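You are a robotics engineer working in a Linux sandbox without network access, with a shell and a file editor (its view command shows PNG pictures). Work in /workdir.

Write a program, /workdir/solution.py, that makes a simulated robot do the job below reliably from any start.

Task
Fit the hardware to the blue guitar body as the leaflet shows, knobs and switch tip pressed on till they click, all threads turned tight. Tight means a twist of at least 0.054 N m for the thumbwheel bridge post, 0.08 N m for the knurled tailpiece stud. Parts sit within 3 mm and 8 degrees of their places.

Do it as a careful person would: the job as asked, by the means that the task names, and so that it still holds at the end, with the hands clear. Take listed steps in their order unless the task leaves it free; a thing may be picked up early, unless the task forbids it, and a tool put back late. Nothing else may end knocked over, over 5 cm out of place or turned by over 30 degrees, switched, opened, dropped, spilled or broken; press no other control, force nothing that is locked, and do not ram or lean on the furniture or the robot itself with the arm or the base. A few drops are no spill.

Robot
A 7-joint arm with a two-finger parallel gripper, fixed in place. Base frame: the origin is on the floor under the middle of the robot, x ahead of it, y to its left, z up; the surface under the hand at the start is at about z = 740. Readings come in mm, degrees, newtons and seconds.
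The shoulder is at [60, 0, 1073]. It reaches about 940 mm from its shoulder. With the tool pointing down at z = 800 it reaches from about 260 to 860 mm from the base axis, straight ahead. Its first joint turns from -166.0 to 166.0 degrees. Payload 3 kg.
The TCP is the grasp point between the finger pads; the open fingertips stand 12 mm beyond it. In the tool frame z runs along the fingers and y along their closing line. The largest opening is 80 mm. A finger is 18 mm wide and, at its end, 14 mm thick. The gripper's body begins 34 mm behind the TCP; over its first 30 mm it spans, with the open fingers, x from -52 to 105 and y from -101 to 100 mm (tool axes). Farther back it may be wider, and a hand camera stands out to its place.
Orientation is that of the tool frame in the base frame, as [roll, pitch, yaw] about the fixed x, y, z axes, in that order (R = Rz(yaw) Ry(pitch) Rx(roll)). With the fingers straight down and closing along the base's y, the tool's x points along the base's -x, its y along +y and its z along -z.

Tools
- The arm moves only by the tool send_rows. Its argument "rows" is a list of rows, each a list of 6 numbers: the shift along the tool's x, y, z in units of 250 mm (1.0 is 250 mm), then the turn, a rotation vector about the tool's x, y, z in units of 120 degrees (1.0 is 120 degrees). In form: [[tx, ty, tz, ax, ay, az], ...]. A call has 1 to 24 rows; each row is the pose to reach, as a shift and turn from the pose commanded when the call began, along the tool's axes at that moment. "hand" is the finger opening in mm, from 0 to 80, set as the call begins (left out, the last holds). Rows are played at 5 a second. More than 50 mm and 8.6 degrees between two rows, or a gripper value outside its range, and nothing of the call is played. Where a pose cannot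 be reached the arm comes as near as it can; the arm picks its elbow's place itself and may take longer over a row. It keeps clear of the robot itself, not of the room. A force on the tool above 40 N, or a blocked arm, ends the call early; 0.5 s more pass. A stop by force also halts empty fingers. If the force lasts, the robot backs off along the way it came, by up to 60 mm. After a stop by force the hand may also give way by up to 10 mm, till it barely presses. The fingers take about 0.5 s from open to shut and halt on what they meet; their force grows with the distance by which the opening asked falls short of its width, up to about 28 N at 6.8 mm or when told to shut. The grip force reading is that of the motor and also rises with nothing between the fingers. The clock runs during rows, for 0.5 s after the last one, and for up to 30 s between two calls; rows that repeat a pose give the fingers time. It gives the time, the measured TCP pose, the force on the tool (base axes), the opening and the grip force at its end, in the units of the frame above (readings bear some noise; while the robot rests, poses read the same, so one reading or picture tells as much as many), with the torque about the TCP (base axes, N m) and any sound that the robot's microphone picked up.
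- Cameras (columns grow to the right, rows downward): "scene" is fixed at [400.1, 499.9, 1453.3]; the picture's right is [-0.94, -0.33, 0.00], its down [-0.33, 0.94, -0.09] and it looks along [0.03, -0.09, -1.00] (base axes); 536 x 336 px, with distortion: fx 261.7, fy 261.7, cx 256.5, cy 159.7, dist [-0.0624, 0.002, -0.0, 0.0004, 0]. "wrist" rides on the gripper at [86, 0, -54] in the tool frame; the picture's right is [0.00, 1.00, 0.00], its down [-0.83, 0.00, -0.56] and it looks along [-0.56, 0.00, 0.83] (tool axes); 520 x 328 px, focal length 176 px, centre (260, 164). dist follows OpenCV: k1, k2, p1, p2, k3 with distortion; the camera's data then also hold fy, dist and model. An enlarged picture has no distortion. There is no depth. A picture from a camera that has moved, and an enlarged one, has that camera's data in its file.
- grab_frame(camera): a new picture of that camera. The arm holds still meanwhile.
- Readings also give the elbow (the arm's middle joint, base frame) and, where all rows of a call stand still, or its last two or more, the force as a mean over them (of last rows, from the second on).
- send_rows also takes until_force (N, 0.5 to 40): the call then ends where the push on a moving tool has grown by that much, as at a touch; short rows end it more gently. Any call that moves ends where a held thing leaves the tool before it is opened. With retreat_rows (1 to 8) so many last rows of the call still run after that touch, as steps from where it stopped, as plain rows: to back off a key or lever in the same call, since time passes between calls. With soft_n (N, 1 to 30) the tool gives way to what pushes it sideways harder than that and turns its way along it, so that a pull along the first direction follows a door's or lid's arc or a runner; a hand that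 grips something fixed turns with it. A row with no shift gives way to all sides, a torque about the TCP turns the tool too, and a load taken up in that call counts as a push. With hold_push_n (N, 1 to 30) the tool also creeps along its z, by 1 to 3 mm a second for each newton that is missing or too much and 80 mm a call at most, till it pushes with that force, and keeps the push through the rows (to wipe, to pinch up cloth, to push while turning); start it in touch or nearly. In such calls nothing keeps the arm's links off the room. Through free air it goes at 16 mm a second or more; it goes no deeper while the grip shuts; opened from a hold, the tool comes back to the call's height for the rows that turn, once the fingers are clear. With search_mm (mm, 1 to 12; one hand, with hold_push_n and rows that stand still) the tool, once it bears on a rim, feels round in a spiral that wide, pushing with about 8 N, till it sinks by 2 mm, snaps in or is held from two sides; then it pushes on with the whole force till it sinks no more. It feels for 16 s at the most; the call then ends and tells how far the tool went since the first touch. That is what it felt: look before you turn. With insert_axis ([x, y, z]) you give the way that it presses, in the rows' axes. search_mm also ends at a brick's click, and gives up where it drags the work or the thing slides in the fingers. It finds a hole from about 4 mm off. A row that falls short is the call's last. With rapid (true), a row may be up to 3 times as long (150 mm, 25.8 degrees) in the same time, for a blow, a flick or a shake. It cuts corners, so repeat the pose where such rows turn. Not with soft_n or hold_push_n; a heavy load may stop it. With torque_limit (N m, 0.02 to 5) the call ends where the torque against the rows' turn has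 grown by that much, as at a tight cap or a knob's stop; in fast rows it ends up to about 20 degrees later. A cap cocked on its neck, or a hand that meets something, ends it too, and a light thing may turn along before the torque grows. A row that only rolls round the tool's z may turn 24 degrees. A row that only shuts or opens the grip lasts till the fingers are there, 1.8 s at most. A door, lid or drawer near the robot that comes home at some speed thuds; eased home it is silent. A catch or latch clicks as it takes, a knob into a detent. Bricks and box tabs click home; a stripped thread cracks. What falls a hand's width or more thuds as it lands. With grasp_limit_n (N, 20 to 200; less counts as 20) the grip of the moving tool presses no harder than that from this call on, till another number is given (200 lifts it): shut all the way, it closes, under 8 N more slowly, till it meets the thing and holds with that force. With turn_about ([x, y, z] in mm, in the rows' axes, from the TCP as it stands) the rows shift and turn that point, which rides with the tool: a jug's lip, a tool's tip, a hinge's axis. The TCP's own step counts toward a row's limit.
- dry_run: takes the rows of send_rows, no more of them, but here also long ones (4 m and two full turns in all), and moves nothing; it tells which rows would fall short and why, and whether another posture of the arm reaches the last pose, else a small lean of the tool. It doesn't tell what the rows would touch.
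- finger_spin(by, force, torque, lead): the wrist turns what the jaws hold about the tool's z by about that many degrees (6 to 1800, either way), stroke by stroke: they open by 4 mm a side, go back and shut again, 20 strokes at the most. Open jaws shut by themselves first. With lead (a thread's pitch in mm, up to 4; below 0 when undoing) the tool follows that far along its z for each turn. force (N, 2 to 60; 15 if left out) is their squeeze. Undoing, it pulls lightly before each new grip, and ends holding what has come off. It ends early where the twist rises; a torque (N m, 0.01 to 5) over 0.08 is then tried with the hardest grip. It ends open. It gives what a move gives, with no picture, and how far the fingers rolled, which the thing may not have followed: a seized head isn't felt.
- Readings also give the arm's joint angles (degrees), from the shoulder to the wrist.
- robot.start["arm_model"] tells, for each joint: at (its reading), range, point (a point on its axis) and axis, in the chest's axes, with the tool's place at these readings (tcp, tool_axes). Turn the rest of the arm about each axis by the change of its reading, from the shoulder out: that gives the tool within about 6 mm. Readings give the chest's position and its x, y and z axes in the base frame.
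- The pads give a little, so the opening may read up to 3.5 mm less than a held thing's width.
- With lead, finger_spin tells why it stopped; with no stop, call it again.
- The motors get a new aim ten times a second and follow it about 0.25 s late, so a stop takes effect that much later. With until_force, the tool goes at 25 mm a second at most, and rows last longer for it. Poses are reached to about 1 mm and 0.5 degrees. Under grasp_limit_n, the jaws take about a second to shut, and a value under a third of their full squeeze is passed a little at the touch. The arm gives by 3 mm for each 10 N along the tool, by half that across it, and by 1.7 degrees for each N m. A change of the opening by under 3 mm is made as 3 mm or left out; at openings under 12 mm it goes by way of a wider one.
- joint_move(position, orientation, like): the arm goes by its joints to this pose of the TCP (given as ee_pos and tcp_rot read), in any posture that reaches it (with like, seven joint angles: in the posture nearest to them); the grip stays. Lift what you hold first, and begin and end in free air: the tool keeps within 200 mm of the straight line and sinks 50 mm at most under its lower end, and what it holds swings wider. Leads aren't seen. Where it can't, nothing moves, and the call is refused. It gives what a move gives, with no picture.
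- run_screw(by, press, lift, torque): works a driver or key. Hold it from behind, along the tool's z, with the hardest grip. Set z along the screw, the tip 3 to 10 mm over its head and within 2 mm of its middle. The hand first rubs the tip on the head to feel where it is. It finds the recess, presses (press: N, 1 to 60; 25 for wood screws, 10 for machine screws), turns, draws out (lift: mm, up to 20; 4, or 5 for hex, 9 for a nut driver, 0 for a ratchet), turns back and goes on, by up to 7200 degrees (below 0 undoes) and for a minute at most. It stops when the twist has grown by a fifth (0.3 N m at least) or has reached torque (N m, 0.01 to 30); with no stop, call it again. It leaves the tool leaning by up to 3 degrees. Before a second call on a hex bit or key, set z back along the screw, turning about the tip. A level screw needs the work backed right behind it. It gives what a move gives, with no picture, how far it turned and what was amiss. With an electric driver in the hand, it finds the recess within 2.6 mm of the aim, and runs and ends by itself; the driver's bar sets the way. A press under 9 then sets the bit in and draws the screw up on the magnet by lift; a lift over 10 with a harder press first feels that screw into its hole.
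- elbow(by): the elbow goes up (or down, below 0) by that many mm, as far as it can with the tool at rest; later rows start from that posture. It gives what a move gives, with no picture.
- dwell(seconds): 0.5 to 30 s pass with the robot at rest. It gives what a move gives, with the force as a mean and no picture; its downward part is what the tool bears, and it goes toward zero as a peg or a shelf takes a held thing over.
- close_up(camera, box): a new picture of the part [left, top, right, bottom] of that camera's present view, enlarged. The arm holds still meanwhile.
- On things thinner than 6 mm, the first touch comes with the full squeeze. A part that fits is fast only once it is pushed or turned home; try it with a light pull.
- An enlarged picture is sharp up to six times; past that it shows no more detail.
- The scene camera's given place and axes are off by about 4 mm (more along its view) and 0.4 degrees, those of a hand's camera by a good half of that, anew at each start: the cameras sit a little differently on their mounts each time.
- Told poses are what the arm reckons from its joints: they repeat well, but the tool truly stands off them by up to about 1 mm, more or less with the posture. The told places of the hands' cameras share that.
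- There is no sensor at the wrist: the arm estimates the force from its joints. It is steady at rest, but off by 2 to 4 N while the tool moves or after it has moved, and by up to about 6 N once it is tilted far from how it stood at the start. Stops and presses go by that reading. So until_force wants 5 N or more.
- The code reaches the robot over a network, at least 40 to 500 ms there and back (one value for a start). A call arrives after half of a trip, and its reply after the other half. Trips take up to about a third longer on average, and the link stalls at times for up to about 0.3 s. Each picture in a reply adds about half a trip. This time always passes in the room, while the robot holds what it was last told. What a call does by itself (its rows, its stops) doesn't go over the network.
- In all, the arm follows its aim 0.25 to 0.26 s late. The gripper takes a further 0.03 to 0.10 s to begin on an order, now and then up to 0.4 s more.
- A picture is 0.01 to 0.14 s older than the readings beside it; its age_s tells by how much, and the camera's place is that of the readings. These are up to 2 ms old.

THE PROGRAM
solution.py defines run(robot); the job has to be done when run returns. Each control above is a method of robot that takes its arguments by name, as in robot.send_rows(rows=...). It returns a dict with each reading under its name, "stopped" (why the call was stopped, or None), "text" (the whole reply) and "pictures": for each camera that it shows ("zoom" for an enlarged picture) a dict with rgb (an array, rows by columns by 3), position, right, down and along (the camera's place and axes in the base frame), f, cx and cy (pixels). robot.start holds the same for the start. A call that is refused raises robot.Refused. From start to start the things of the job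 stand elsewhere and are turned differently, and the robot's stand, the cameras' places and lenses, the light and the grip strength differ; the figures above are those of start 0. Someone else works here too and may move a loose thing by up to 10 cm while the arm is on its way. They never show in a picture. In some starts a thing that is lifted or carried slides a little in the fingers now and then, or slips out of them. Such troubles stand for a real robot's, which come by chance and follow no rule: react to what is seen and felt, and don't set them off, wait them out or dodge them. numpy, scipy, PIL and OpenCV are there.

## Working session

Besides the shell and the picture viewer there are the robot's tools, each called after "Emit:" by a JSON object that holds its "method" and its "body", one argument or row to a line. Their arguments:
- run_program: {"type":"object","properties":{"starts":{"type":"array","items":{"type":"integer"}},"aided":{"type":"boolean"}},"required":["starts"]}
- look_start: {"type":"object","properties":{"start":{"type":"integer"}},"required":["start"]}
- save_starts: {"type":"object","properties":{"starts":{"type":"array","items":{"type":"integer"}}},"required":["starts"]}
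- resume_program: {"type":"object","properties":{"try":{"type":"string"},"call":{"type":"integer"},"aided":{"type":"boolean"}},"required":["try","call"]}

Start 0 reads:
t: 0.0
ee_pos: [361.1, 322.7, 1098.7]
tcp_rot: [180.0, 0.0, -179.9]
contact_force: [0.0, 0.0, 0.0]
torque: [0.0, 0.0, 0.0]
width: 80.0
grip_force: 0.0
joint angles: [46.8, -19.6, 0.2, 135.4, 0.1, 64.2, 46.8]
elbow: [40.0, -21.0, 1398.0]
chest position: [0.1, -0.1, 1073.0]
chest axes: [[1.0, 0.0, 0.0], [0.0, 1.0, 0.0], [0.0, 0.0, 1.0]]
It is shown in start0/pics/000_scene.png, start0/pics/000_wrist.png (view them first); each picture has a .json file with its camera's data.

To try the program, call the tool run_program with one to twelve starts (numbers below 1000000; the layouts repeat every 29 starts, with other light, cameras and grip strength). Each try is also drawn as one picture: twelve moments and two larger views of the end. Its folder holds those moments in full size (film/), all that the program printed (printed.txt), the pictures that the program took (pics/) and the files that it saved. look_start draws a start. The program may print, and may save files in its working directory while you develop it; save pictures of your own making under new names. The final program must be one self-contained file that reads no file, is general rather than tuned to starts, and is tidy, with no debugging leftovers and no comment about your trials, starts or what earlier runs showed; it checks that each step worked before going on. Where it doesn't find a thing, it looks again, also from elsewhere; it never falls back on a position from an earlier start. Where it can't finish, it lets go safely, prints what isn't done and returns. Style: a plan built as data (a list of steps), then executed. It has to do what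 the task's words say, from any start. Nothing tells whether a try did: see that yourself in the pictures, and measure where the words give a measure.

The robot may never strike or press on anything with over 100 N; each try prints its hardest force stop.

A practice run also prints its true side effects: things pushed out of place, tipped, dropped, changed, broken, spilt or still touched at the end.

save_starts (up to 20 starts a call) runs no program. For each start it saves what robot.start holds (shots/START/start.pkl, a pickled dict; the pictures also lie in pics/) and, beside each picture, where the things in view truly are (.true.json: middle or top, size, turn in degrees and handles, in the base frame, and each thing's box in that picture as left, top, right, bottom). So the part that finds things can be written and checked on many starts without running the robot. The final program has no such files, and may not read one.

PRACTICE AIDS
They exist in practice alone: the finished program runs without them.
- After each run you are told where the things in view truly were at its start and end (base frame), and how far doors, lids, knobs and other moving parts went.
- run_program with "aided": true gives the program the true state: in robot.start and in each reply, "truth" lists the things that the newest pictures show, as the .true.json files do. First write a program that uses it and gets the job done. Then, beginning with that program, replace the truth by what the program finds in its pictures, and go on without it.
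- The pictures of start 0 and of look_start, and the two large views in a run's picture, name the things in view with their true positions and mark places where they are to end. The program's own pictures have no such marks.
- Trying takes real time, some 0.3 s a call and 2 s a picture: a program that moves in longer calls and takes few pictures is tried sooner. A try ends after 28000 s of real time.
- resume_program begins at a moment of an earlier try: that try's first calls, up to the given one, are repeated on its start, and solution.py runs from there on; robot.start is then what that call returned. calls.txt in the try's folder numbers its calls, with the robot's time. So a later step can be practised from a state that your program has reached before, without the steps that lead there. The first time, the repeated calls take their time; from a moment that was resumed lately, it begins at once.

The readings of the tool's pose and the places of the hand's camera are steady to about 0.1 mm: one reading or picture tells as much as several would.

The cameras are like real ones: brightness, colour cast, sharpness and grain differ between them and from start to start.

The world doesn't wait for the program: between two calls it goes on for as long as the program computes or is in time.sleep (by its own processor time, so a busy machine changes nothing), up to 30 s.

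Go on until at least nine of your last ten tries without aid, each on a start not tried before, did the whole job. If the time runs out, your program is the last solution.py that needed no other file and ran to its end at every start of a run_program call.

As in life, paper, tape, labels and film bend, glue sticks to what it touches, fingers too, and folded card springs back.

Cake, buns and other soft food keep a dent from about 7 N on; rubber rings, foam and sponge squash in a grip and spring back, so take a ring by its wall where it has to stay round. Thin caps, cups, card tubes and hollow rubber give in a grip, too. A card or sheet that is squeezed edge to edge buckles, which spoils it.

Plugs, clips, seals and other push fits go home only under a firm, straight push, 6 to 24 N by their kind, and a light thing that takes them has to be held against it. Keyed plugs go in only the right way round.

```bash
cd /workdir; ls -laR . | head -50; cat start0/pics/*.json; nproc; free -g; python3 -c "import cv2, scipy, numpy; print(cv2.__version__, scipy.__version__, numpy.__version__)"
```

```text
.:
total 16
drwxr-xr-x  4 agent agent 4096 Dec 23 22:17 .
drwxr-xr-x 22 root  root  4096 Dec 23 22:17 ..
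drwxr-xr-x  2 agent agent 4096 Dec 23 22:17 pics
drwxr-xr-x  3 agent agent 4096 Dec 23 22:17 start0

./pics:
total 8
drwxr-xr-x 2 agent agent 4096 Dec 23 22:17 .
drwxr-xr-x 4 agent agent 4096 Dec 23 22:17 ..

./start0:
total 12
drwxr-xr-x 3 agent agent 4096 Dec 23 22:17 .
drwxr-xr-x 4 agent agent 4096 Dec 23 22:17 ..
drwxr-xr-x 2 agent agent 4096 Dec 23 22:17 pics

./start0/pics:
total 588
drwxr-xr-x 2 agent agent   4096 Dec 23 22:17 .
drwxr-xr-x 3 agent agent   4096 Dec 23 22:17 ..
-rw-r--r-- 1 agent agent    271 Jan  1  1970 000_scene.json
-rw-r--r-- 1 agent agent 338602 Jan  1  1970 000_scene.png
-rw-r--r-- 1 agent agent    193 Jan  1  1970 000_wrist.json
-rw-r--r-- 1 agent agent 241796 Jan  1  1970 000_wrist.png
{"position": [400.1, 499.9, 1453.3], "right": [-0.9444, -0.3287, 0.0], "down": [-0.3274, 0.9406, -0.0902], "along": [0.0296, -0.0852, -0.9959], "f": 261.7, "cx": 256.5, "cy": 159.7, "fy": 261.7, "dist": [-0.0624, 0.002, -0.0, 0.0004, 0], "model": "radial", "age_s": 0.04}{"position": [275.5, 322.5, 1152.6], "right": [-0.0006, 1.0, 0.0006], "down": [0.8272, 0.0001, 0.5618], "along": [0.5618, 0.0009, -0.8272], "f": 175.8, "cx": 260.0, "cy": 164.0, "age_s": 0.046}2
               total        used        free      shared  buff/cache   available
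Mem:               3           0           3           0           0           3
Swap:              0           0           0
4.12.0 1.16.1 2.3.5
```

View /workdir/start0/pics/000_scene.png

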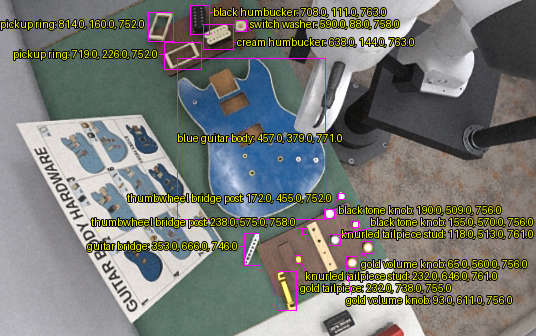

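View /workdir/start0/pics/000_wrist.png

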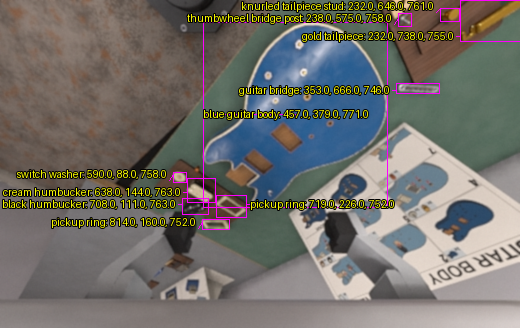

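Emit:
{"method": "save_starts", "body": {
  "starts": [0,1,2,3,4,5,6,7,8,9,10,11,12,13,14,15,16,17,18,19]
}}

```text
shots/0: start.pkl, pics/000_scene.true.json, pics/000_wrist.true.json
shots/1: start.pkl, pics/000_scene.true.json, pics/000_wrist.true.json
shots/2: start.pkl, pics/000_scene.true.json, pics/000_wrist.true.json
shots/3: start.pkl, pics/000_scene.true.json, pics/000_wrist.true.json
shots/4: start.pkl, pics/000_scene.true.json, pics/000_wrist.true.json
shots/5: start.pkl, pics/000_scene.true.json, pics/000_wrist.true.json
shots/6: start.pkl, pics/000_scene.true.json, pics/000_wrist.true.json
shots/7: start.pkl, pics/000_scene.true.json, pics/000_wrist.true.json
shots/8: start.pkl, pics/000_scene.true.json, pics/000_wrist.true.json
shots/9: start.pkl, pics/000_scene.true.json, pics/000_wrist.true.json
shots/10: start.pkl, pics/000_scene.true.json, pics/000_wrist.true.json
shots/11: start.pkl, pics/000_scene.true.json, pics/000_wrist.true.json
shots/12: start.pkl, pics/000_scene.true.json, pics/000_wrist.true.json
shots/13: start.pkl, pics/000_scene.true.json, pics/000_wrist.true.json
shots/14: start.pkl, pics/000_scene.true.json, pics/000_wrist.true.json
shots/15: start.pkl, pics/000_scene.true.json, pics/000_wrist.true.json
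shots/16: start.pkl, pics/000_scene.true.json, pics/000_wrist.true.json
shots/17: start.pkl, pics/000_scene.true.json, pics/000_wrist.true.json
shots/18: start.pkl, pics/000_scene.true.json, pics/000_wrist.true.json
shots/19: start.pkl, pics/000_scene.true.json, pics/000_wrist.true.json
```

```bash
cd /workdir; cat > solution.py <<'EOF'
import pickle
def run(robot):
    s = robot.start
    print({k: v for k, v in s.items() if k != 'pictures'})
    print([m for m in dir(robot)])
    for box in ([0,110,180,320],[40,115,130,190],[60,170,150,245],[80,230,170,315],[140,0,260,80],[230,180,390,320],[170,50,335,225]):
        r = robot.close_up(camera='scene', box=box)
        print({k: v for k, v in r.items() if k != 'pictures'})
        for k, p in r['pictures'].items():
            print(k, p['rgb'].shape, {a: b for a, b in p.items() if a != 'rgb'})
EOF
```

```text
(no output)
```

Emit:
{"method": "run_program", "body": {
  "starts": [0],
  "aided": true
}}

```text
start 0: the program ran to its end; ended at 3 s after 7 calls; force stops 0; side effects: none; picture: runs/002_start0/film.png
truly, at the start (base frame, mm): blue guitar body middle [457.0, 379.0, 771.0], turned -44.0 degrees; cream humbucker middle [638.0, 144.0, 763.0], turned -45.0 degrees; pickup ring middle [719.0, 226.0, 752.0], turned -45.0 degrees; black humbucker middle [708.0, 111.0, 763.0], turned 25.0 degrees; pickup ring middle [814.0, 160.0, 752.0], turned -171.0 degrees; guitar bridge middle [353.0, 666.0, 746.0], turned 177.0 degrees; gold tailpiece middle [232.0, 738.0, 755.0], turned -142.0 degrees; switch washer middle [590.0, 88.0, 758.0], turned -45.0 degrees; thumbwheel bridge post middle [172.0, 455.0, 752.0], turned 22.0 degrees; knurled tailpiece stud middle [232.0, 646.0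, 761.0], turned -58.0 degrees; thumbwheel bridge post middle [238.0, 575.0, 758.0], turned 71.0 degrees; knurled tailpiece stud middle [118.0, 513.0, 761.0], turned -52.0 degrees; gold volume knob middle [65.0, 560.0, 756.0], turned -175.0 degrees; black tone knob middle [190.0, 509.0, 756.0], turned 28.0 degrees; gold volume knob middle [93.0, 611.0, 756.0], turned -37.0 degrees; black tone knob middle [155.0, 570.0, 756.0], turned -120.0 degrees
truly, at the end (base frame, mm): blue guitar body middle [457.0, 379.0, 771.0], turned -44.0 degrees; cream humbucker middle [638.0, 144.0, 763.0], turned -45.0 degrees; pickup ring middle [719.0, 226.0, 752.0], turned -45.0 degrees; black humbucker middle [708.0, 111.0, 763.0], turned 25.0 degrees; pickup ring middle [814.0, 160.0, 752.0], turned -171.0 degrees; guitar bridge middle [353.0, 666.0, 746.0], turned 177.0 degrees; gold tailpiece middle [232.0, 738.0, 755.0], turned -142.0 degrees; switch washer middle [590.0, 88.0, 758.0], turned -45.0 degrees; thumbwheel bridge post middle [172.0, 455.0, 752.0], turned 22.0 degrees; knurled tailpiece stud middle [232.0, 646.0, 761.0], turned -58.0 degrees; thumbwheel bridge post middle [238.0, 575.0, 758.0], turned 71.0 degrees; knurled tailpiece stud middle [118.0, 513.0, 761.0], turned -52.0 degrees; gold volume knob middle [65.0, 560.0, 756.0], turned -175.0 degrees; black tone knob middle [190.0, 509.0, 756.0], turned 28.0 degrees; gold volume knob middle [93.0, 611.0, 756.0], turned -37.0 degrees; black tone knob middle [155.0, 570.0, 756.0], turned -120.0 degrees
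 'yaw': -44.0, 'tilt': 0, 'foot_top_z': [740.0, 802.0]}, {'name': 'cream humbucker', 'centre': [638.0, 144.0, 763.0], 'size': [38.0, 70.0, 28.0], 'yaw': -45.0, 'tilt': 0, 'foot_top_z': [749.0, 777.0]}, {'name': 'pickup ring', 'centre': [719.0, 226.0, 752.0], 'size': [49.0, 91.0, 7.0], 'yaw': -45.0, 'tilt': 0, 'foot_top_z': [749.0, 756.0]}, {'name': 'black humbucker', 'centre': [708.0, 111.0, 763.0], 'size': [38.0, 70.0, 28.0], 'yaw': 25.0, 'tilt': 0, 'foot_top_z': [749.0, 777.0]}, {'name': 'pickup ring', 'centre': [814.0, 160.0, 752.0], 'size': [49.0, 91.0, 7.0], 'yaw': -171.0, 'tilt': 10, 'foot_top_z': [740.0, 764.0]}, {'name': 'guitar bridge', 'centre': [353.0, 666.0, 746.0], 'size': [14.0, 88.0, 13.0], 'yaw': 177.0, 'tilt': 0, 'foot_top_z': [740.0, 753.0]}, {'name': 'gold tailpiece', 'centre': [232.0, 738.0, 755.0], 'size': [18.0, 102.0, 12.0], 'yaw': -142.0, 'tilt': 0, 'foot_top_z': [749.0, 761.0]}, {'name': 'switch washer', 'centre': [590.0, 88.0, 758.0], 'size': [34.0, 34.0, 2.0], 'yaw': -45.0, 'tilt': 0, 'foot_top_z': [757.0, 759.0]}, {'name': 'thumbwheel bridge post', 'centre': [172.0, 455.0, 752.0], 'size': [17.0, 17.0, 24.0], 'yaw': 22.0, 'tilt': 0, 'foot_top_z': [740.0, 764.0]}, {'name': 'knurled tailpiece stud', 'centre': [232.0, 646.0, 761.0], 'size': [15.0, 15.0, 24.0], 'yaw': -58.0, 'tilt': 0, 'foot_top_z': [749.0, 772.0]}, {'name': 'thumbwheel bridge post', 'centre': [238.0, 575.0, 758.0], 'size': [17.0, 17.0, 24.0], 'yaw': 71.0, 'tilt': 49, 'foot_top_z': [743.0, 773.0]}, {'name': 'knurled tailpiece stud', 'centre': [118.0, 513.0, 761.0], 'size': [15.0, 15.0, 24.0], 'yaw': -52.0, 'tilt': 0, 'foot_top_z': [749.0, 772.0]}, {'name': 'gold volume knob', 'centre': [65.0, 560.0, 756.0], 'size': [25.0, 25.0, 14.0], 'yaw': -175.0, 'tilt': 0, 'foot_top_z': [749.0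, 763.0]}, {'name': 'black tone knob', 'centre': [190.0, 509.0, 756.0], 'size': [25.0, 25.0, 14.0], 'yaw': 28.0, 'tilt': 0, 'foot_top_z': [749.0, 763.0]}, {'name': 'gold volume knob', 'centre': [93.0, 611.0, 756.0], 'size': [25.0, 25.0, 14.0], 'yaw': -37.0, 'tilt': 0, 'foot_top_z': [749.0, 763.0]}, {'name': 'black tone knob', 'centre': [155.0, 570.0, 756.0], 'size': [25.0, 25.0, 14.0], 'yaw': -120.0, 'tilt': 0, 'foot_top_z': [749.0, 763.0]}]}
zoom (332, 536, 3) {'position': array([ 400.1,  499.9, 1453.3]), 'right': array([-0.9444, -0.3287,  0.    ]), 'down': array([-0.3274,  0.9406, -0.0902]), 'along': array([ 0.0296, -0.0852, -0.9959]), 'f': 488.5, 'cx': 275.7, 'cy': 208.5, 'age_s': 0.022}
```

```bash
cd /workdir; ls -R runs | head -50; head -c 6000 runs/002_start0/printed.txt; echo; cat shots/0/pics/000_scene.true.json | head -c 5000
```

```text
runs:
002_start0

runs/002_start0:
calls.txt
film
film.png
pics
printed.txt
solution.py

runs/002_start0/film:
00_0s.png
01_0s.png
02_0s.png
03_0s.png
04_0s.png
05_0s.png
06_3s.png
07_3s.png
08_3s.png
09_3s.png
10_3s.png
11_3s.png

runs/002_start0/pics:
000_scene.json
000_scene.png
000_wrist.json
000_wrist.png
001_zoom.json
001_zoom.png
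002_zoom.json
002_zoom.png
003_zoom.json
003_zoom.png
004_zoom.json
004_zoom.png
005_zoom.json
005_zoom.png
006_zoom.json
006_zoom.png
007_zoom.json
007_zoom.png
{'stopped': None, 'text': 't: 0.0\nee_pos: [361.1, 322.7, 1098.7]\ntcp_rot: [180.0, 0.0, -179.9]\ncontact_force: [0.0, 0.0, 0.0]\ntorque: [0.0, 0.0, 0.0]\nwidth: 80.0\ngrip_force: 0.0\njoint angles: [46.8, -19.6, 0.2, 135.4, 0.1, 64.2, 46.8]\nelbow: [40.0, -21.0, 1398.0]\nchest position: [0.1, -0.1, 1073.0]\nchest axes: [[1.0, 0.0, 0.0], [0.0, 1.0, 0.0], [0.0, 0.0, 1.0]]', 't': 0.0, 'ee_pos': [361.1, 322.7, 1098.7], 'tcp_rot': [180.0, 0.0, -179.9], 'contact_force': [0.0, 0.0, 0.0], 'torque': [0.0, 0.0, 0.0], 'width': 80.0, 'grip_force': 0.0, 'joint angles': [46.8, -19.6, 0.2, 135.4, 0.1, 64.2, 46.8], 'elbow': [40.0, -21.0, 1398.0], 'chest position': [0.1, -0.1, 1073.0], 'chest axes': [[1.0, 0.0, 0.0], [0.0, 1.0, 0.0], [0.0, 0.0, 1.0]], 'truth': [{'name': 'blue guitar body', 'centre': [457.0, 379.0, 771.0], 'size': [432.0, 311.0, 62.0], 'yaw': -44.0, 'tilt': 0, 'foot_top_z': [740.0, 802.0]}, {'name': 'cream humbucker', 'centre': [638.0, 144.0, 763.0], 'size': [38.0, 70.0, 28.0], 'yaw': -45.0, 'tilt': 0, 'foot_top_z': [749.0, 777.0]}, {'name': 'pickup ring', 'centre': [719.0, 226.0, 752.0], 'size': [49.0, 91.0, 7.0], 'yaw': -45.0, 'tilt': 0, 'foot_top_z': [749.0, 756.0]}, {'name': 'black humbucker', 'centre': [708.0, 111.0, 763.0], 'size': [38.0, 70.0, 28.0], 'yaw': 25.0, 'tilt': 0, 'foot_top_z': [749.0, 777.0]}, {'name': 'pickup ring', 'centre': [814.0, 160.0, 752.0], 'size': [49.0, 91.0, 7.0], 'yaw': -171.0, 'tilt': 10, 'foot_top_z': [740.0, 764.0]}, {'name': 'guitar bridge', 'centre': [353.0, 666.0, 746.0], 'size': [14.0, 88.0, 13.0], 'yaw': 177.0, 'tilt': 0, 'foot_top_z': [740.0, 753.0]}, {'name': 'gold tailpiece',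 'centre': [232.0, 738.0, 755.0], 'size': [18.0, 102.0, 12.0], 'yaw': -142.0, 'tilt': 0, 'foot_top_z': [749.0, 761.0]}, {'name': 'switch washer', 'centre': [590.0, 88.0, 758.0], 'size': [34.0, 34.0, 2.0], 'yaw': -45.0, 'tilt': 0, 'foot_top_z': [757.0, 759.0]}, {'name': 'thumbwheel bridge post', 'centre': [172.0, 455.0, 752.0], 'size': [17.0, 17.0, 24.0], 'yaw': 22.0, 'tilt': 0, 'foot_top_z': [740.0, 764.0]}, {'name': 'knurled tailpiece stud', 'centre': [232.0, 646.0, 761.0], 'size': [15.0, 15.0, 24.0], 'yaw': -58.0, 'tilt': 0, 'foot_top_z': [749.0, 772.0]}, {'name': 'thumbwheel bridge post', 'centre': [238.0, 575.0, 758.0], 'size': [17.0, 17.0, 24.0], 'yaw': 71.0, 'tilt': 49, 'foot_top_z': [743.0, 773.0]}, {'name': 'knurled tailpiece stud', 'centre': [118.0, 513.0, 761.0], 'size': [15.0, 15.0, 24.0], 'yaw': -52.0, 'tilt': 0, 'foot_top_z': [749.0, 772.0]}, {'name': 'gold volume knob', 'centre': [65.0, 560.0, 756.0], 'size': [25.0, 25.0, 14.0], 'yaw': -175.0, 'tilt': 0, 'foot_top_z': [749.0, 763.0]}, {'name': 'black tone knob', 'centre': [190.0, 509.0, 756.0], 'size': [25.0, 25.0, 14.0], 'yaw': 28.0, 'tilt': 0, 'foot_top_z': [749.0, 763.0]}, {'name': 'gold volume knob', 'centre': [93.0, 611.0, 756.0], 'size': [25.0, 25.0, 14.0], 'yaw': -37.0, 'tilt': 0, 'foot_top_z': [749.0, 763.0]}, {'name': 'black tone knob', 'centre': [155.0, 570.0, 756.0], 'size': [25.0, 25.0, 14.0], 'yaw': -120.0, 'tilt': 0, 'foot_top_z': [749.0, 763.0]}], 'arm_model': {'at': [46.76, -19.63, 0.21, 135.44, 0.09, 64.15, 46.84], 'range': [[-164.0, 164.0], [-99.0, 99.0], [-164.0, 164.0], [6.0, 174.0], [-164.0, 164.0], [-33.0, 179.0], [-209.0, 119.0]], 'point': [[60.0, 0.0, 0.0], [60.0, 0.0, 0.0], [-12.7, -77.3, 297.6], [40.3, -20.5, 325.4], [300.8, 258.3, 232.4], [300.8, 258.3, 232.4], [361.0, 322.7, 125.5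]], 'axis': [[0.0, 0.0, 1.0], [-0.7285, 0.685, 0.0], [-0.2301, -0.2447, 0.9419], [-0.7309, 0.6825, -0.0012], [0.6148, 0.6576, -0.4354], [-0.7304, 0.683, 0.0002], [0.0004, 0.0006, -1.0]], 'slides': [False, False, False, False, False, False, False], 'tcp': [361.0, 322.7, 25.5], 'tool_axes': [[-1.0, -0.0014, -0.0004], [-0.0014, 1.0, 0.0006], [0.0004, 0.0006, -1.0]]}}
['Refused', '__class__', '__delattr__', '__dict__', '__dir__', '__doc__', '__eq__', '__firstlineno__', '__format__', '__ge__', '__getattr__', '__getattribute__', '__getstate__', '__gt__', '__hash__', '__init__', '__init_subclass__', '__le__', '__lt__', '__module__', '__ne__', '__new__', '__reduce__', '__reduce_ex__', '__repr__', '__setattr__', '__sizeof__', '__static_attributes__', '__str__', '__subclasshook__', '__weakref__', '_answer', '_n', 'start']
{'stopped': None, 'text': '1.43 times; it has an f, cx and cy of its own', '1.43 times; it has an f, cx and cy of its own': '', 'truth': [{'name': 'blue guitar body', 'centre': [457.0, 379.0, 771.0], 'size': [432.0, 311.0, 62.0], 'yaw': -44.0, 'tilt': 0, 'foot_top_z': [740.0, 802.0]}, {'name': 'cream humbucker', 'centre': [638.0, 144.0, 763.0], 'size': [38.0, 70.0, 28.0], 'yaw': -45.0, 'tilt': 0, 'foot_top_z': [749.0, 777.0]}, {'name': 'pickup ring', 'centre': [719.0, 226.0, 752.0], 'size': [49.0, 91.0, 7.0], 'yaw': -45.0, 'tilt': 0, 'foot_top_z': [749.0, 756.0]}, {'name': 'black humbucker', 'centre': [708.0, 111.0, 763.0], 'size': [38.0, 70.0, 28.0], 'yaw': 25.0, 'tilt': 0, 'foot_top_z': [749.0, 777.0]}, {'name': 'pickup ring', 'centre': [814.0, 160.0, 752.0], 'size': [49.0, 91.0, 7.0], 'yaw': -171.0, 'tilt': 10, 'foot_top_z': [740.0, 764.0]}, {'name': 'guitar bridge', 'centre': [353.0, 666.0, 746.0], 'size': [14.0, 88.0, 13.0], 'yaw': 177.0, 'tilt': 0, 'foot_top_z':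 [740.0, 753.0]}, {'name': 'gold tailpiece', 'centre': [232.0, 738.0, 755.0], 'size': [18.0, 102.0, 12.0], 'yaw': -142.0, 'tilt': 0, 'foot_top_z': [749.0, 761.0]}, {'name': 'switch washer', 'centre': [590.0, 88.0, 758.0], 'size': [34.0, 34.0, 2.0], 'yaw': -45.0, 'tilt': 0, 'foot_top_z': [757.0, 759.0]}, {'name': 'thumbwheel bridge post', 'centre': [172.0, 455.0, 752.0], 'size': [17.0, 17.0, 24.0], 'yaw': 22.0, 'tilt': 0, 'foot_top_z': [740.0, 764.0]}, {'name': 'knurled tailpiece stud', 'centre': [232.0, 646.0, 761.0], 'size': [15.0, 15.0, 24.0], 'yaw': -58.0, 'tilt': 0, 'foot_top_z': [749.0, 772.0]}, {'name': 'thumbwheel bridge post', 'centre': [238.0, 575.0, 758.0], 'size': [17.0, 17.0, 24.0], 'yaw': 71.0, 'tilt': 49, 'foot_top_z': [743.
{"time_s": 0.0, "things": [{"name": "blue guitar body", "centre": [457.0, 379.0, 771.0], "size": [432.0, 311.0, 62.0], "yaw": -44.0, "tilt": 0, "foot_top_z": [740.0, 802.0], "box": [177, 58, 325, 219]}, {"name": "cream humbucker", "centre": [638.0, 144.0, 763.0], "size": [38.0, 70.0, 28.0], "yaw": -45.0, "tilt": 0, "foot_top_z": [749.0, 777.0], "box": [203, 24, 233, 49]}, {"name": "pickup ring", "centre": [719.0, 226.0, 752.0], "size": [49.0, 91.0, 7.0], "yaw": -45.0, "tilt": 0, "foot_top_z": [749.0, 756.0], "box": [164, 42, 201, 69]}, {"name": "black humbucker", "centre": [708.0, 111.0, 763.0], "size": [38.0, 70.0, 28.0], "yaw": 25.0, "tilt": 0, "foot_top_z": [749.0, 777.0], "box": [190, 5, 209, 34]}, {"name": "pickup ring", "centre": [814.0, 160.0, 752.0], "size": [49.0, 91.0, 7.0], "yaw": -171.0, "tilt": 10, "foot_top_z": [740.0, 764.0], "box": [148, 12, 173, 41]}, {"name": "guitar bridge", "centre": [353.0, 666.0, 746.0], "size": [14.0, 88.0, 13.0], "yaw": 177.0, "tilt": 0, "foot_top_z": [740.0, 753.0], "box": [244, 233, 259, 265]},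 {"name": "gold tailpiece", "centre": [232.0, 738.0, 755.0], "size": [18.0, 102.0, 12.0], "yaw": -142.0, "tilt": 0, "foot_top_z": [749.0, 761.0], "box": [277, 271, 296, 310]}, {"name": "switch washer", "centre": [590.0, 88.0, 758.0], "size": [34.0, 34.0, 2.0], "yaw": -45.0, "tilt": 0, "foot_top_z": [757.0, 759.0], "box": [235, 20, 246, 31]}, {"name": "thumbwheel bridge post", "centre": [172.0, 455.0, 752.0], "size": [17.0, 17.0, 24.0], "yaw": 22.0, "tilt": 0, "foot_top_z": [740.0, 764.0], "box": [338, 193, 345, 199]}, {"name": "knurled tailpiece stud", "centre": [232.0, 646.0, 761.0], "size": [15.0, 15.0, 24.0], "yaw": -58.0, "tilt": 0, "foot_top_z": [749.0, 772.0], "box": [295, 255, 301, 263]}, {"name": "thumbwheel bridge post", "centre": [238.0, 575.0, 758.0], "size": [17.0, 17.0, 24.0], "yaw": 71.0, "tilt": 49, "foot_top_z": [743.0, 773.0], "box": [302, 228, 307, 234]}, {"name": "knurled tailpiece stud", "centre": [118.0, 513.0, 761.0], "size": [15.0, 15.0, 24.0], "yaw": -52.0, "tilt": 0, "foot_top_z": [749.0, 772.0], "box": [351, 221, 358, 227]}, {"name": "gold volume knob", "centre": [65.0, 560.0, 756.0], "size": [25.0, 25.0, 14.0], "yaw": -175.0, "tilt": 0, "foot_top_z": [749.0, 763.0], "box": [361, 241, 373, 253]}, {"name": "black tone knob", "centre": [190.0, 509.0, 756.0], "size": [25.0, 25.0, 14.0], "yaw": 28.0, "tilt": 0, "foot_top_z": [749.0, 763.0], "box": [324, 209, 334, 218]}, {"name": "gold volume knob", "centre": [93.0, 611.0, 756.0], "size": [25.0, 25.0, 14.0], "yaw": -37.0, "tilt": 0, "foot_top_z": [749.0, 763.0], "box": [346, 256, 357, 268]}, {"name": "black tone knob", "centre": [155.0, 570.0, 756.0], "size": [25.0, 25.0, 14.0], "yaw": -120.0, "tilt": 0, "foot_top_z": [749.0, 763.0], "box": [329, 234, 340, 245]}]}
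```

View /workdir/runs/002_start0/pics/001_zoom.png

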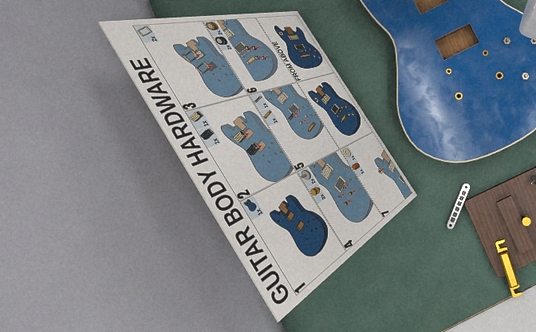

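View /workdir/runs/002_start0/pics/002_zoom.png

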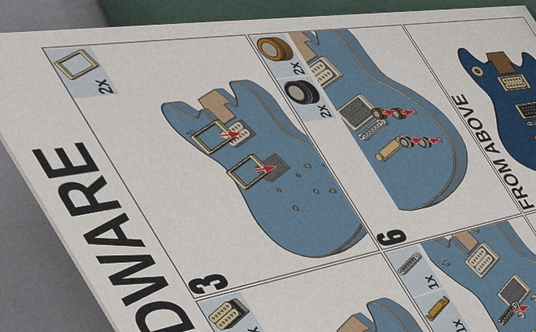

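View /workdir/runs/002_start0/pics/005_zoom.png

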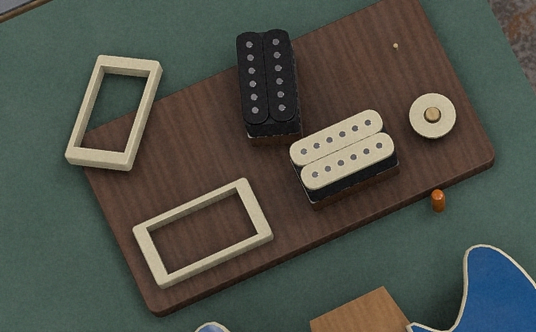

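View /workdir/runs/002_start0/pics/006_zoom.png

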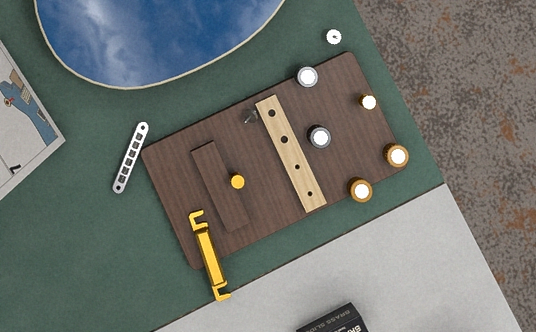

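View /workdir/runs/002_start0/pics/007_zoom.png

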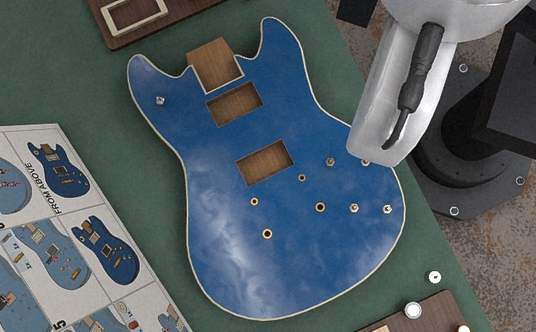

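View /workdir/runs/002_start0/film.png

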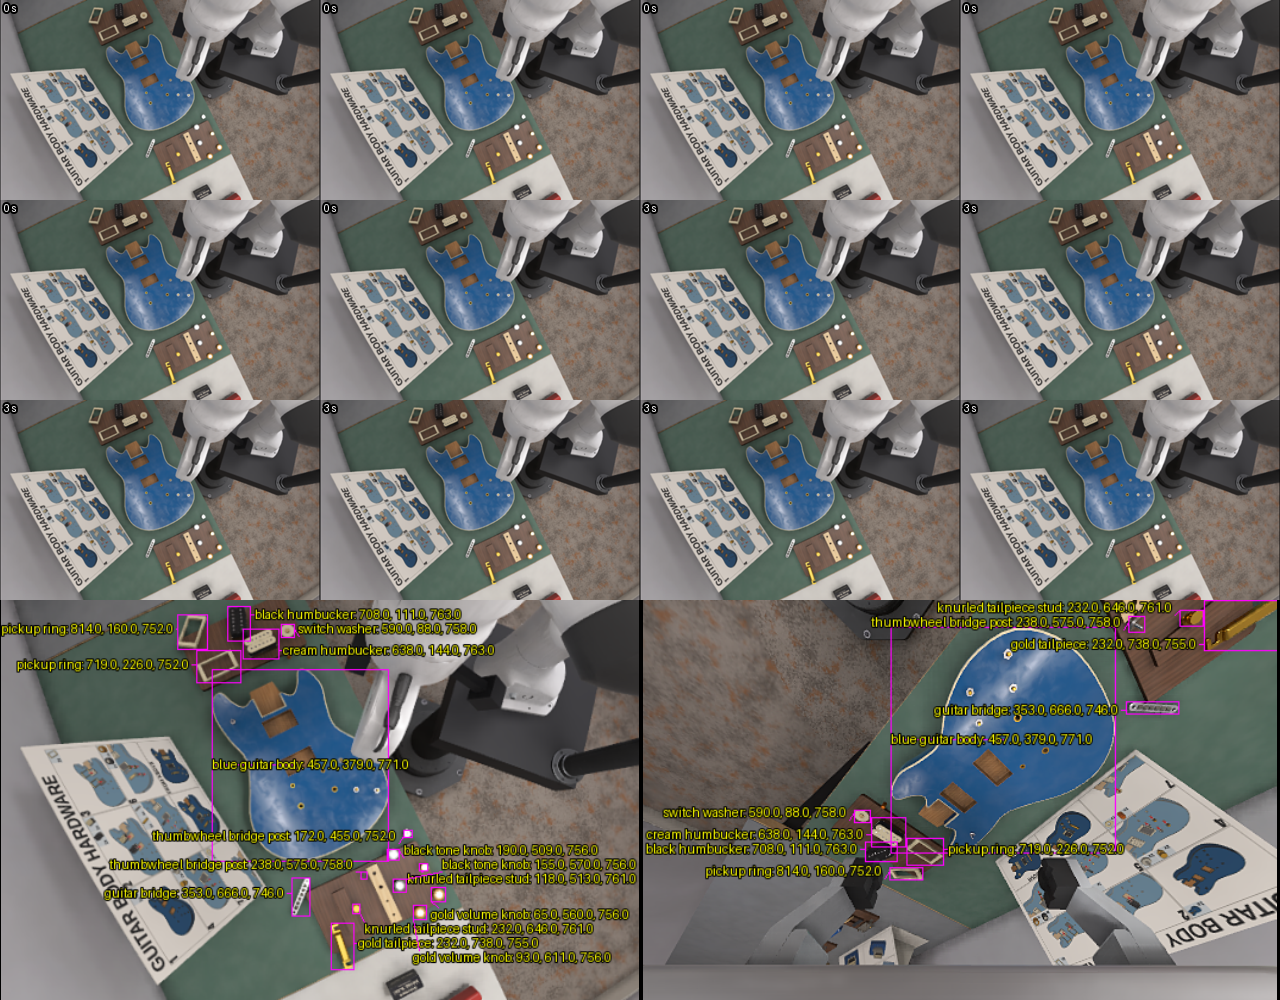

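```bash
cd /workdir; cat > /tmp/ov.py <<'EOF'
import pickle, numpy as np, json
from PIL import Image
ims=[]
for s in range(20):
    d=pickle.load(open(f'shots/{s}/start.pkl','rb'))
    ims.append(d['pictures']['scene']['rgb'])
    p=d['pictures']['scene']; w=d['pictures']['wrist']
    print(s,d['ee_pos'],d['tcp_rot'],d['chest position'],p['rgb'].shape,p['position'],p['along'],p['f'],w['rgb'].shape,w['f'],w.get('dist'))
for k in range(2):
    H=max(i.shape[0] for i in ims);W=max(i.shape[1] for i in ims)
    out=np.zeros((H*4,W*3,3),np.uint8)
    for j,im in enumerate(ims[k*12:k*12+12]):
        out[(j//3)*H:(j//3)*H+im.shape[0],(j%3)*W:(j%3)*W+im.shape[1]]=im
    Image.fromarray(out).save(f'/tmp/ov{k}.png')
EOF
python3 /tmp/ov.py
```

```text
0 [361.1, 322.7, 1098.7] [180.0, 0.0, -179.9] [0.1, -0.1, 1073.0] (336, 536, 3) [ 400.1  499.9 1453.3] [ 0.0296 -0.0852 -0.9959] 261.7 (328, 520, 3) 175.8 None
1 [376.1, 410.7, 1022.4] [180.0, 0.0, -180.0] [0.1, 0.1, 1073.0] (336, 536, 3) [ 399.6  649.6 1293.4] [-0.2859 -0.3433 -0.8946] 253.8 (328, 520, 3) 175.8 None
2 [3.3, 380.9, 1098.1] [180.0, 0.0, -180.0] [0.1, -0.0, 1073.0] (336, 536, 3) [ 219.8  649.5 1453.4] [-0.1759 -0.3953 -0.9016] 254.5 (328, 520, 3) 175.8 None
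3 [10.6, 493.7, 1069.8] [180.0, -0.1, -180.0] [0.1, -0.1, 1072.9] (336, 536, 3) [ 399.9 -499.  1293.3] [-0.0436  0.814  -0.5792] 292.2 (328, 520, 3) 175.8 None
4 [-24.3, 379.9, 1073.8] [-179.9, 0.0, 179.8] [-0.1, -0.0, 1072.9] (336, 536, 3) [  50.4  649.5 1453.4] [ 0.3237 -0.4107 -0.8524] 281.6 (328, 520, 3) 175.8 None
5 [109.6, 531.6, 1098.8] [180.0, 0.0, -179.9] [0.1, -0.1, 1072.9] (336, 536, 3) [ 400.2 -499.  1453.8] [ 0.0982  0.812  -0.5753] 285.8 (328, 520, 3) 175.8 None
6 [313.7, 364.5, 1003.6] [-179.9, -0.1, -179.9] [-0.0, 0.1, 1072.9] (336, 536, 3) [ 400.4  649.5 1293.4] [ 0.3057 -0.3609 -0.8811] 243.5 (328, 520, 3) 175.8 None
7 [449.9, -142.7, 1075.0] [180.0, 0.0, 179.9] [-0.2, -0.2, 1073.0] (336, 536, 3) [ 399.7  649.1 1292.7] [-0.2207 -0.7041 -0.6749] 264.1 (328, 520, 3) 175.8 None
8 [214.9, 457.3, 1005.1] [180.0, -0.1, 180.0] [0.1, 0.0, 1073.0] (336, 536, 3) [ 399.3  649.4 1291.8] [-0.2319 -0.2126 -0.9492] 232.8 (328, 520, 3) 175.8 None
9 [172.8, 495.8, 1099.6] [-179.9, 0.0, 180.0] [0.1, -0.1, 1073.1] (336, 536, 3) [ 400.4 -648.9 1453. ] [ 0.2755  0.8802 -0.3865] 269.9 (328, 520, 3) 175.8 None
10 [483.9, -276.4, 1014.9] [180.0, 0.0, 180.0] [0.0, 0.0, 1073.0] (336, 536, 3) [  50.5 -500.2 1293.3] [ 0.3583 -0.131  -0.9244] 228.6 (328, 520, 3) 175.8 None
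11 [414.7, 376.1, 1003.8] [180.0, 0.0, -180.0] [0.0, 0.0, 1072.9] (336, 536, 3) [ 400.5 -499.1 1452.9] [ 0.402   0.7734 -0.4902] 264.9 (328, 520, 3) 175.8 None
12 [396.2, 107.1, 1069.4] [-180.0, 0.0, -179.9] [0.1, -0.2, 1073.0] (336, 536, 3) [ 220.6  649.3 1293.7] [ 0.5486 -0.5621 -0.619 ] 293.4 (328, 520, 3) 175.8 None
13 [15.7, 433.2, 1004.2] [-180.0, 0.0, 180.0] [-0.1, -0.1, 1072.9] (336, 536, 3) [ 219.5  649.6 1453.4] [-0.3675 -0.2819 -0.8863] 248.9 (328, 520, 3) 175.8 None
14 [446.2, -117.2, 1073.4] [-180.0, 0.0, -179.9] [0.1, -0.0, 1073.0] (336, 536, 3) [ 219.8  649.4 1453.4] [-0.1816 -0.4936 -0.8506] 254.5 (328, 520, 3) 175.8 None
15 [391.7, 123.2, 1090.2] [180.0, 0.1, 179.9] [-0.0, -0.1, 1072.9] (336, 536, 3) [ 399.6 -499.3 1453.5] [-0.3484  0.5856 -0.7319] 289.7 (328, 520, 3) 175.8 None
16 [448.4, -185.8, 1084.2] [-180.0, 0.0, -180.0] [-0.1, 0.1, 1073.0] (336, 536, 3) [  50.5 -649.6 1293.5] [ 0.3961  0.2945 -0.8697] 228.6 (328, 520, 3) 175.8 None
17 [368.8, 420.7, 1043.5] [-180.0, 0.0, -180.0] [-0.0, -0.0, 1073.0] (336, 536, 3) [  50.8  500.1 1293. ] [ 0.5951  0.0888 -0.7987] 253.2 (328, 520, 3) 175.8 None
18 [97.5, 456.9, 1044.0] [-180.0, 0.0, 180.0] [-0.1, 0.1, 1073.0] (336, 536, 3) [ 399.5 -649.  1454. ] [-0.4612  0.7955 -0.393 ] 284.3 (328, 520, 3) 175.8 None
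19 [310.0, 441.3, 1051.8] [180.0, 0.0, -179.8] [0.0, -0.1, 1073.1] (336, 536, 3) [ 399.6  649.5 1293.4] [-0.3213 -0.3845 -0.8654] 256.2 (328, 520, 3) 175.8 None
```

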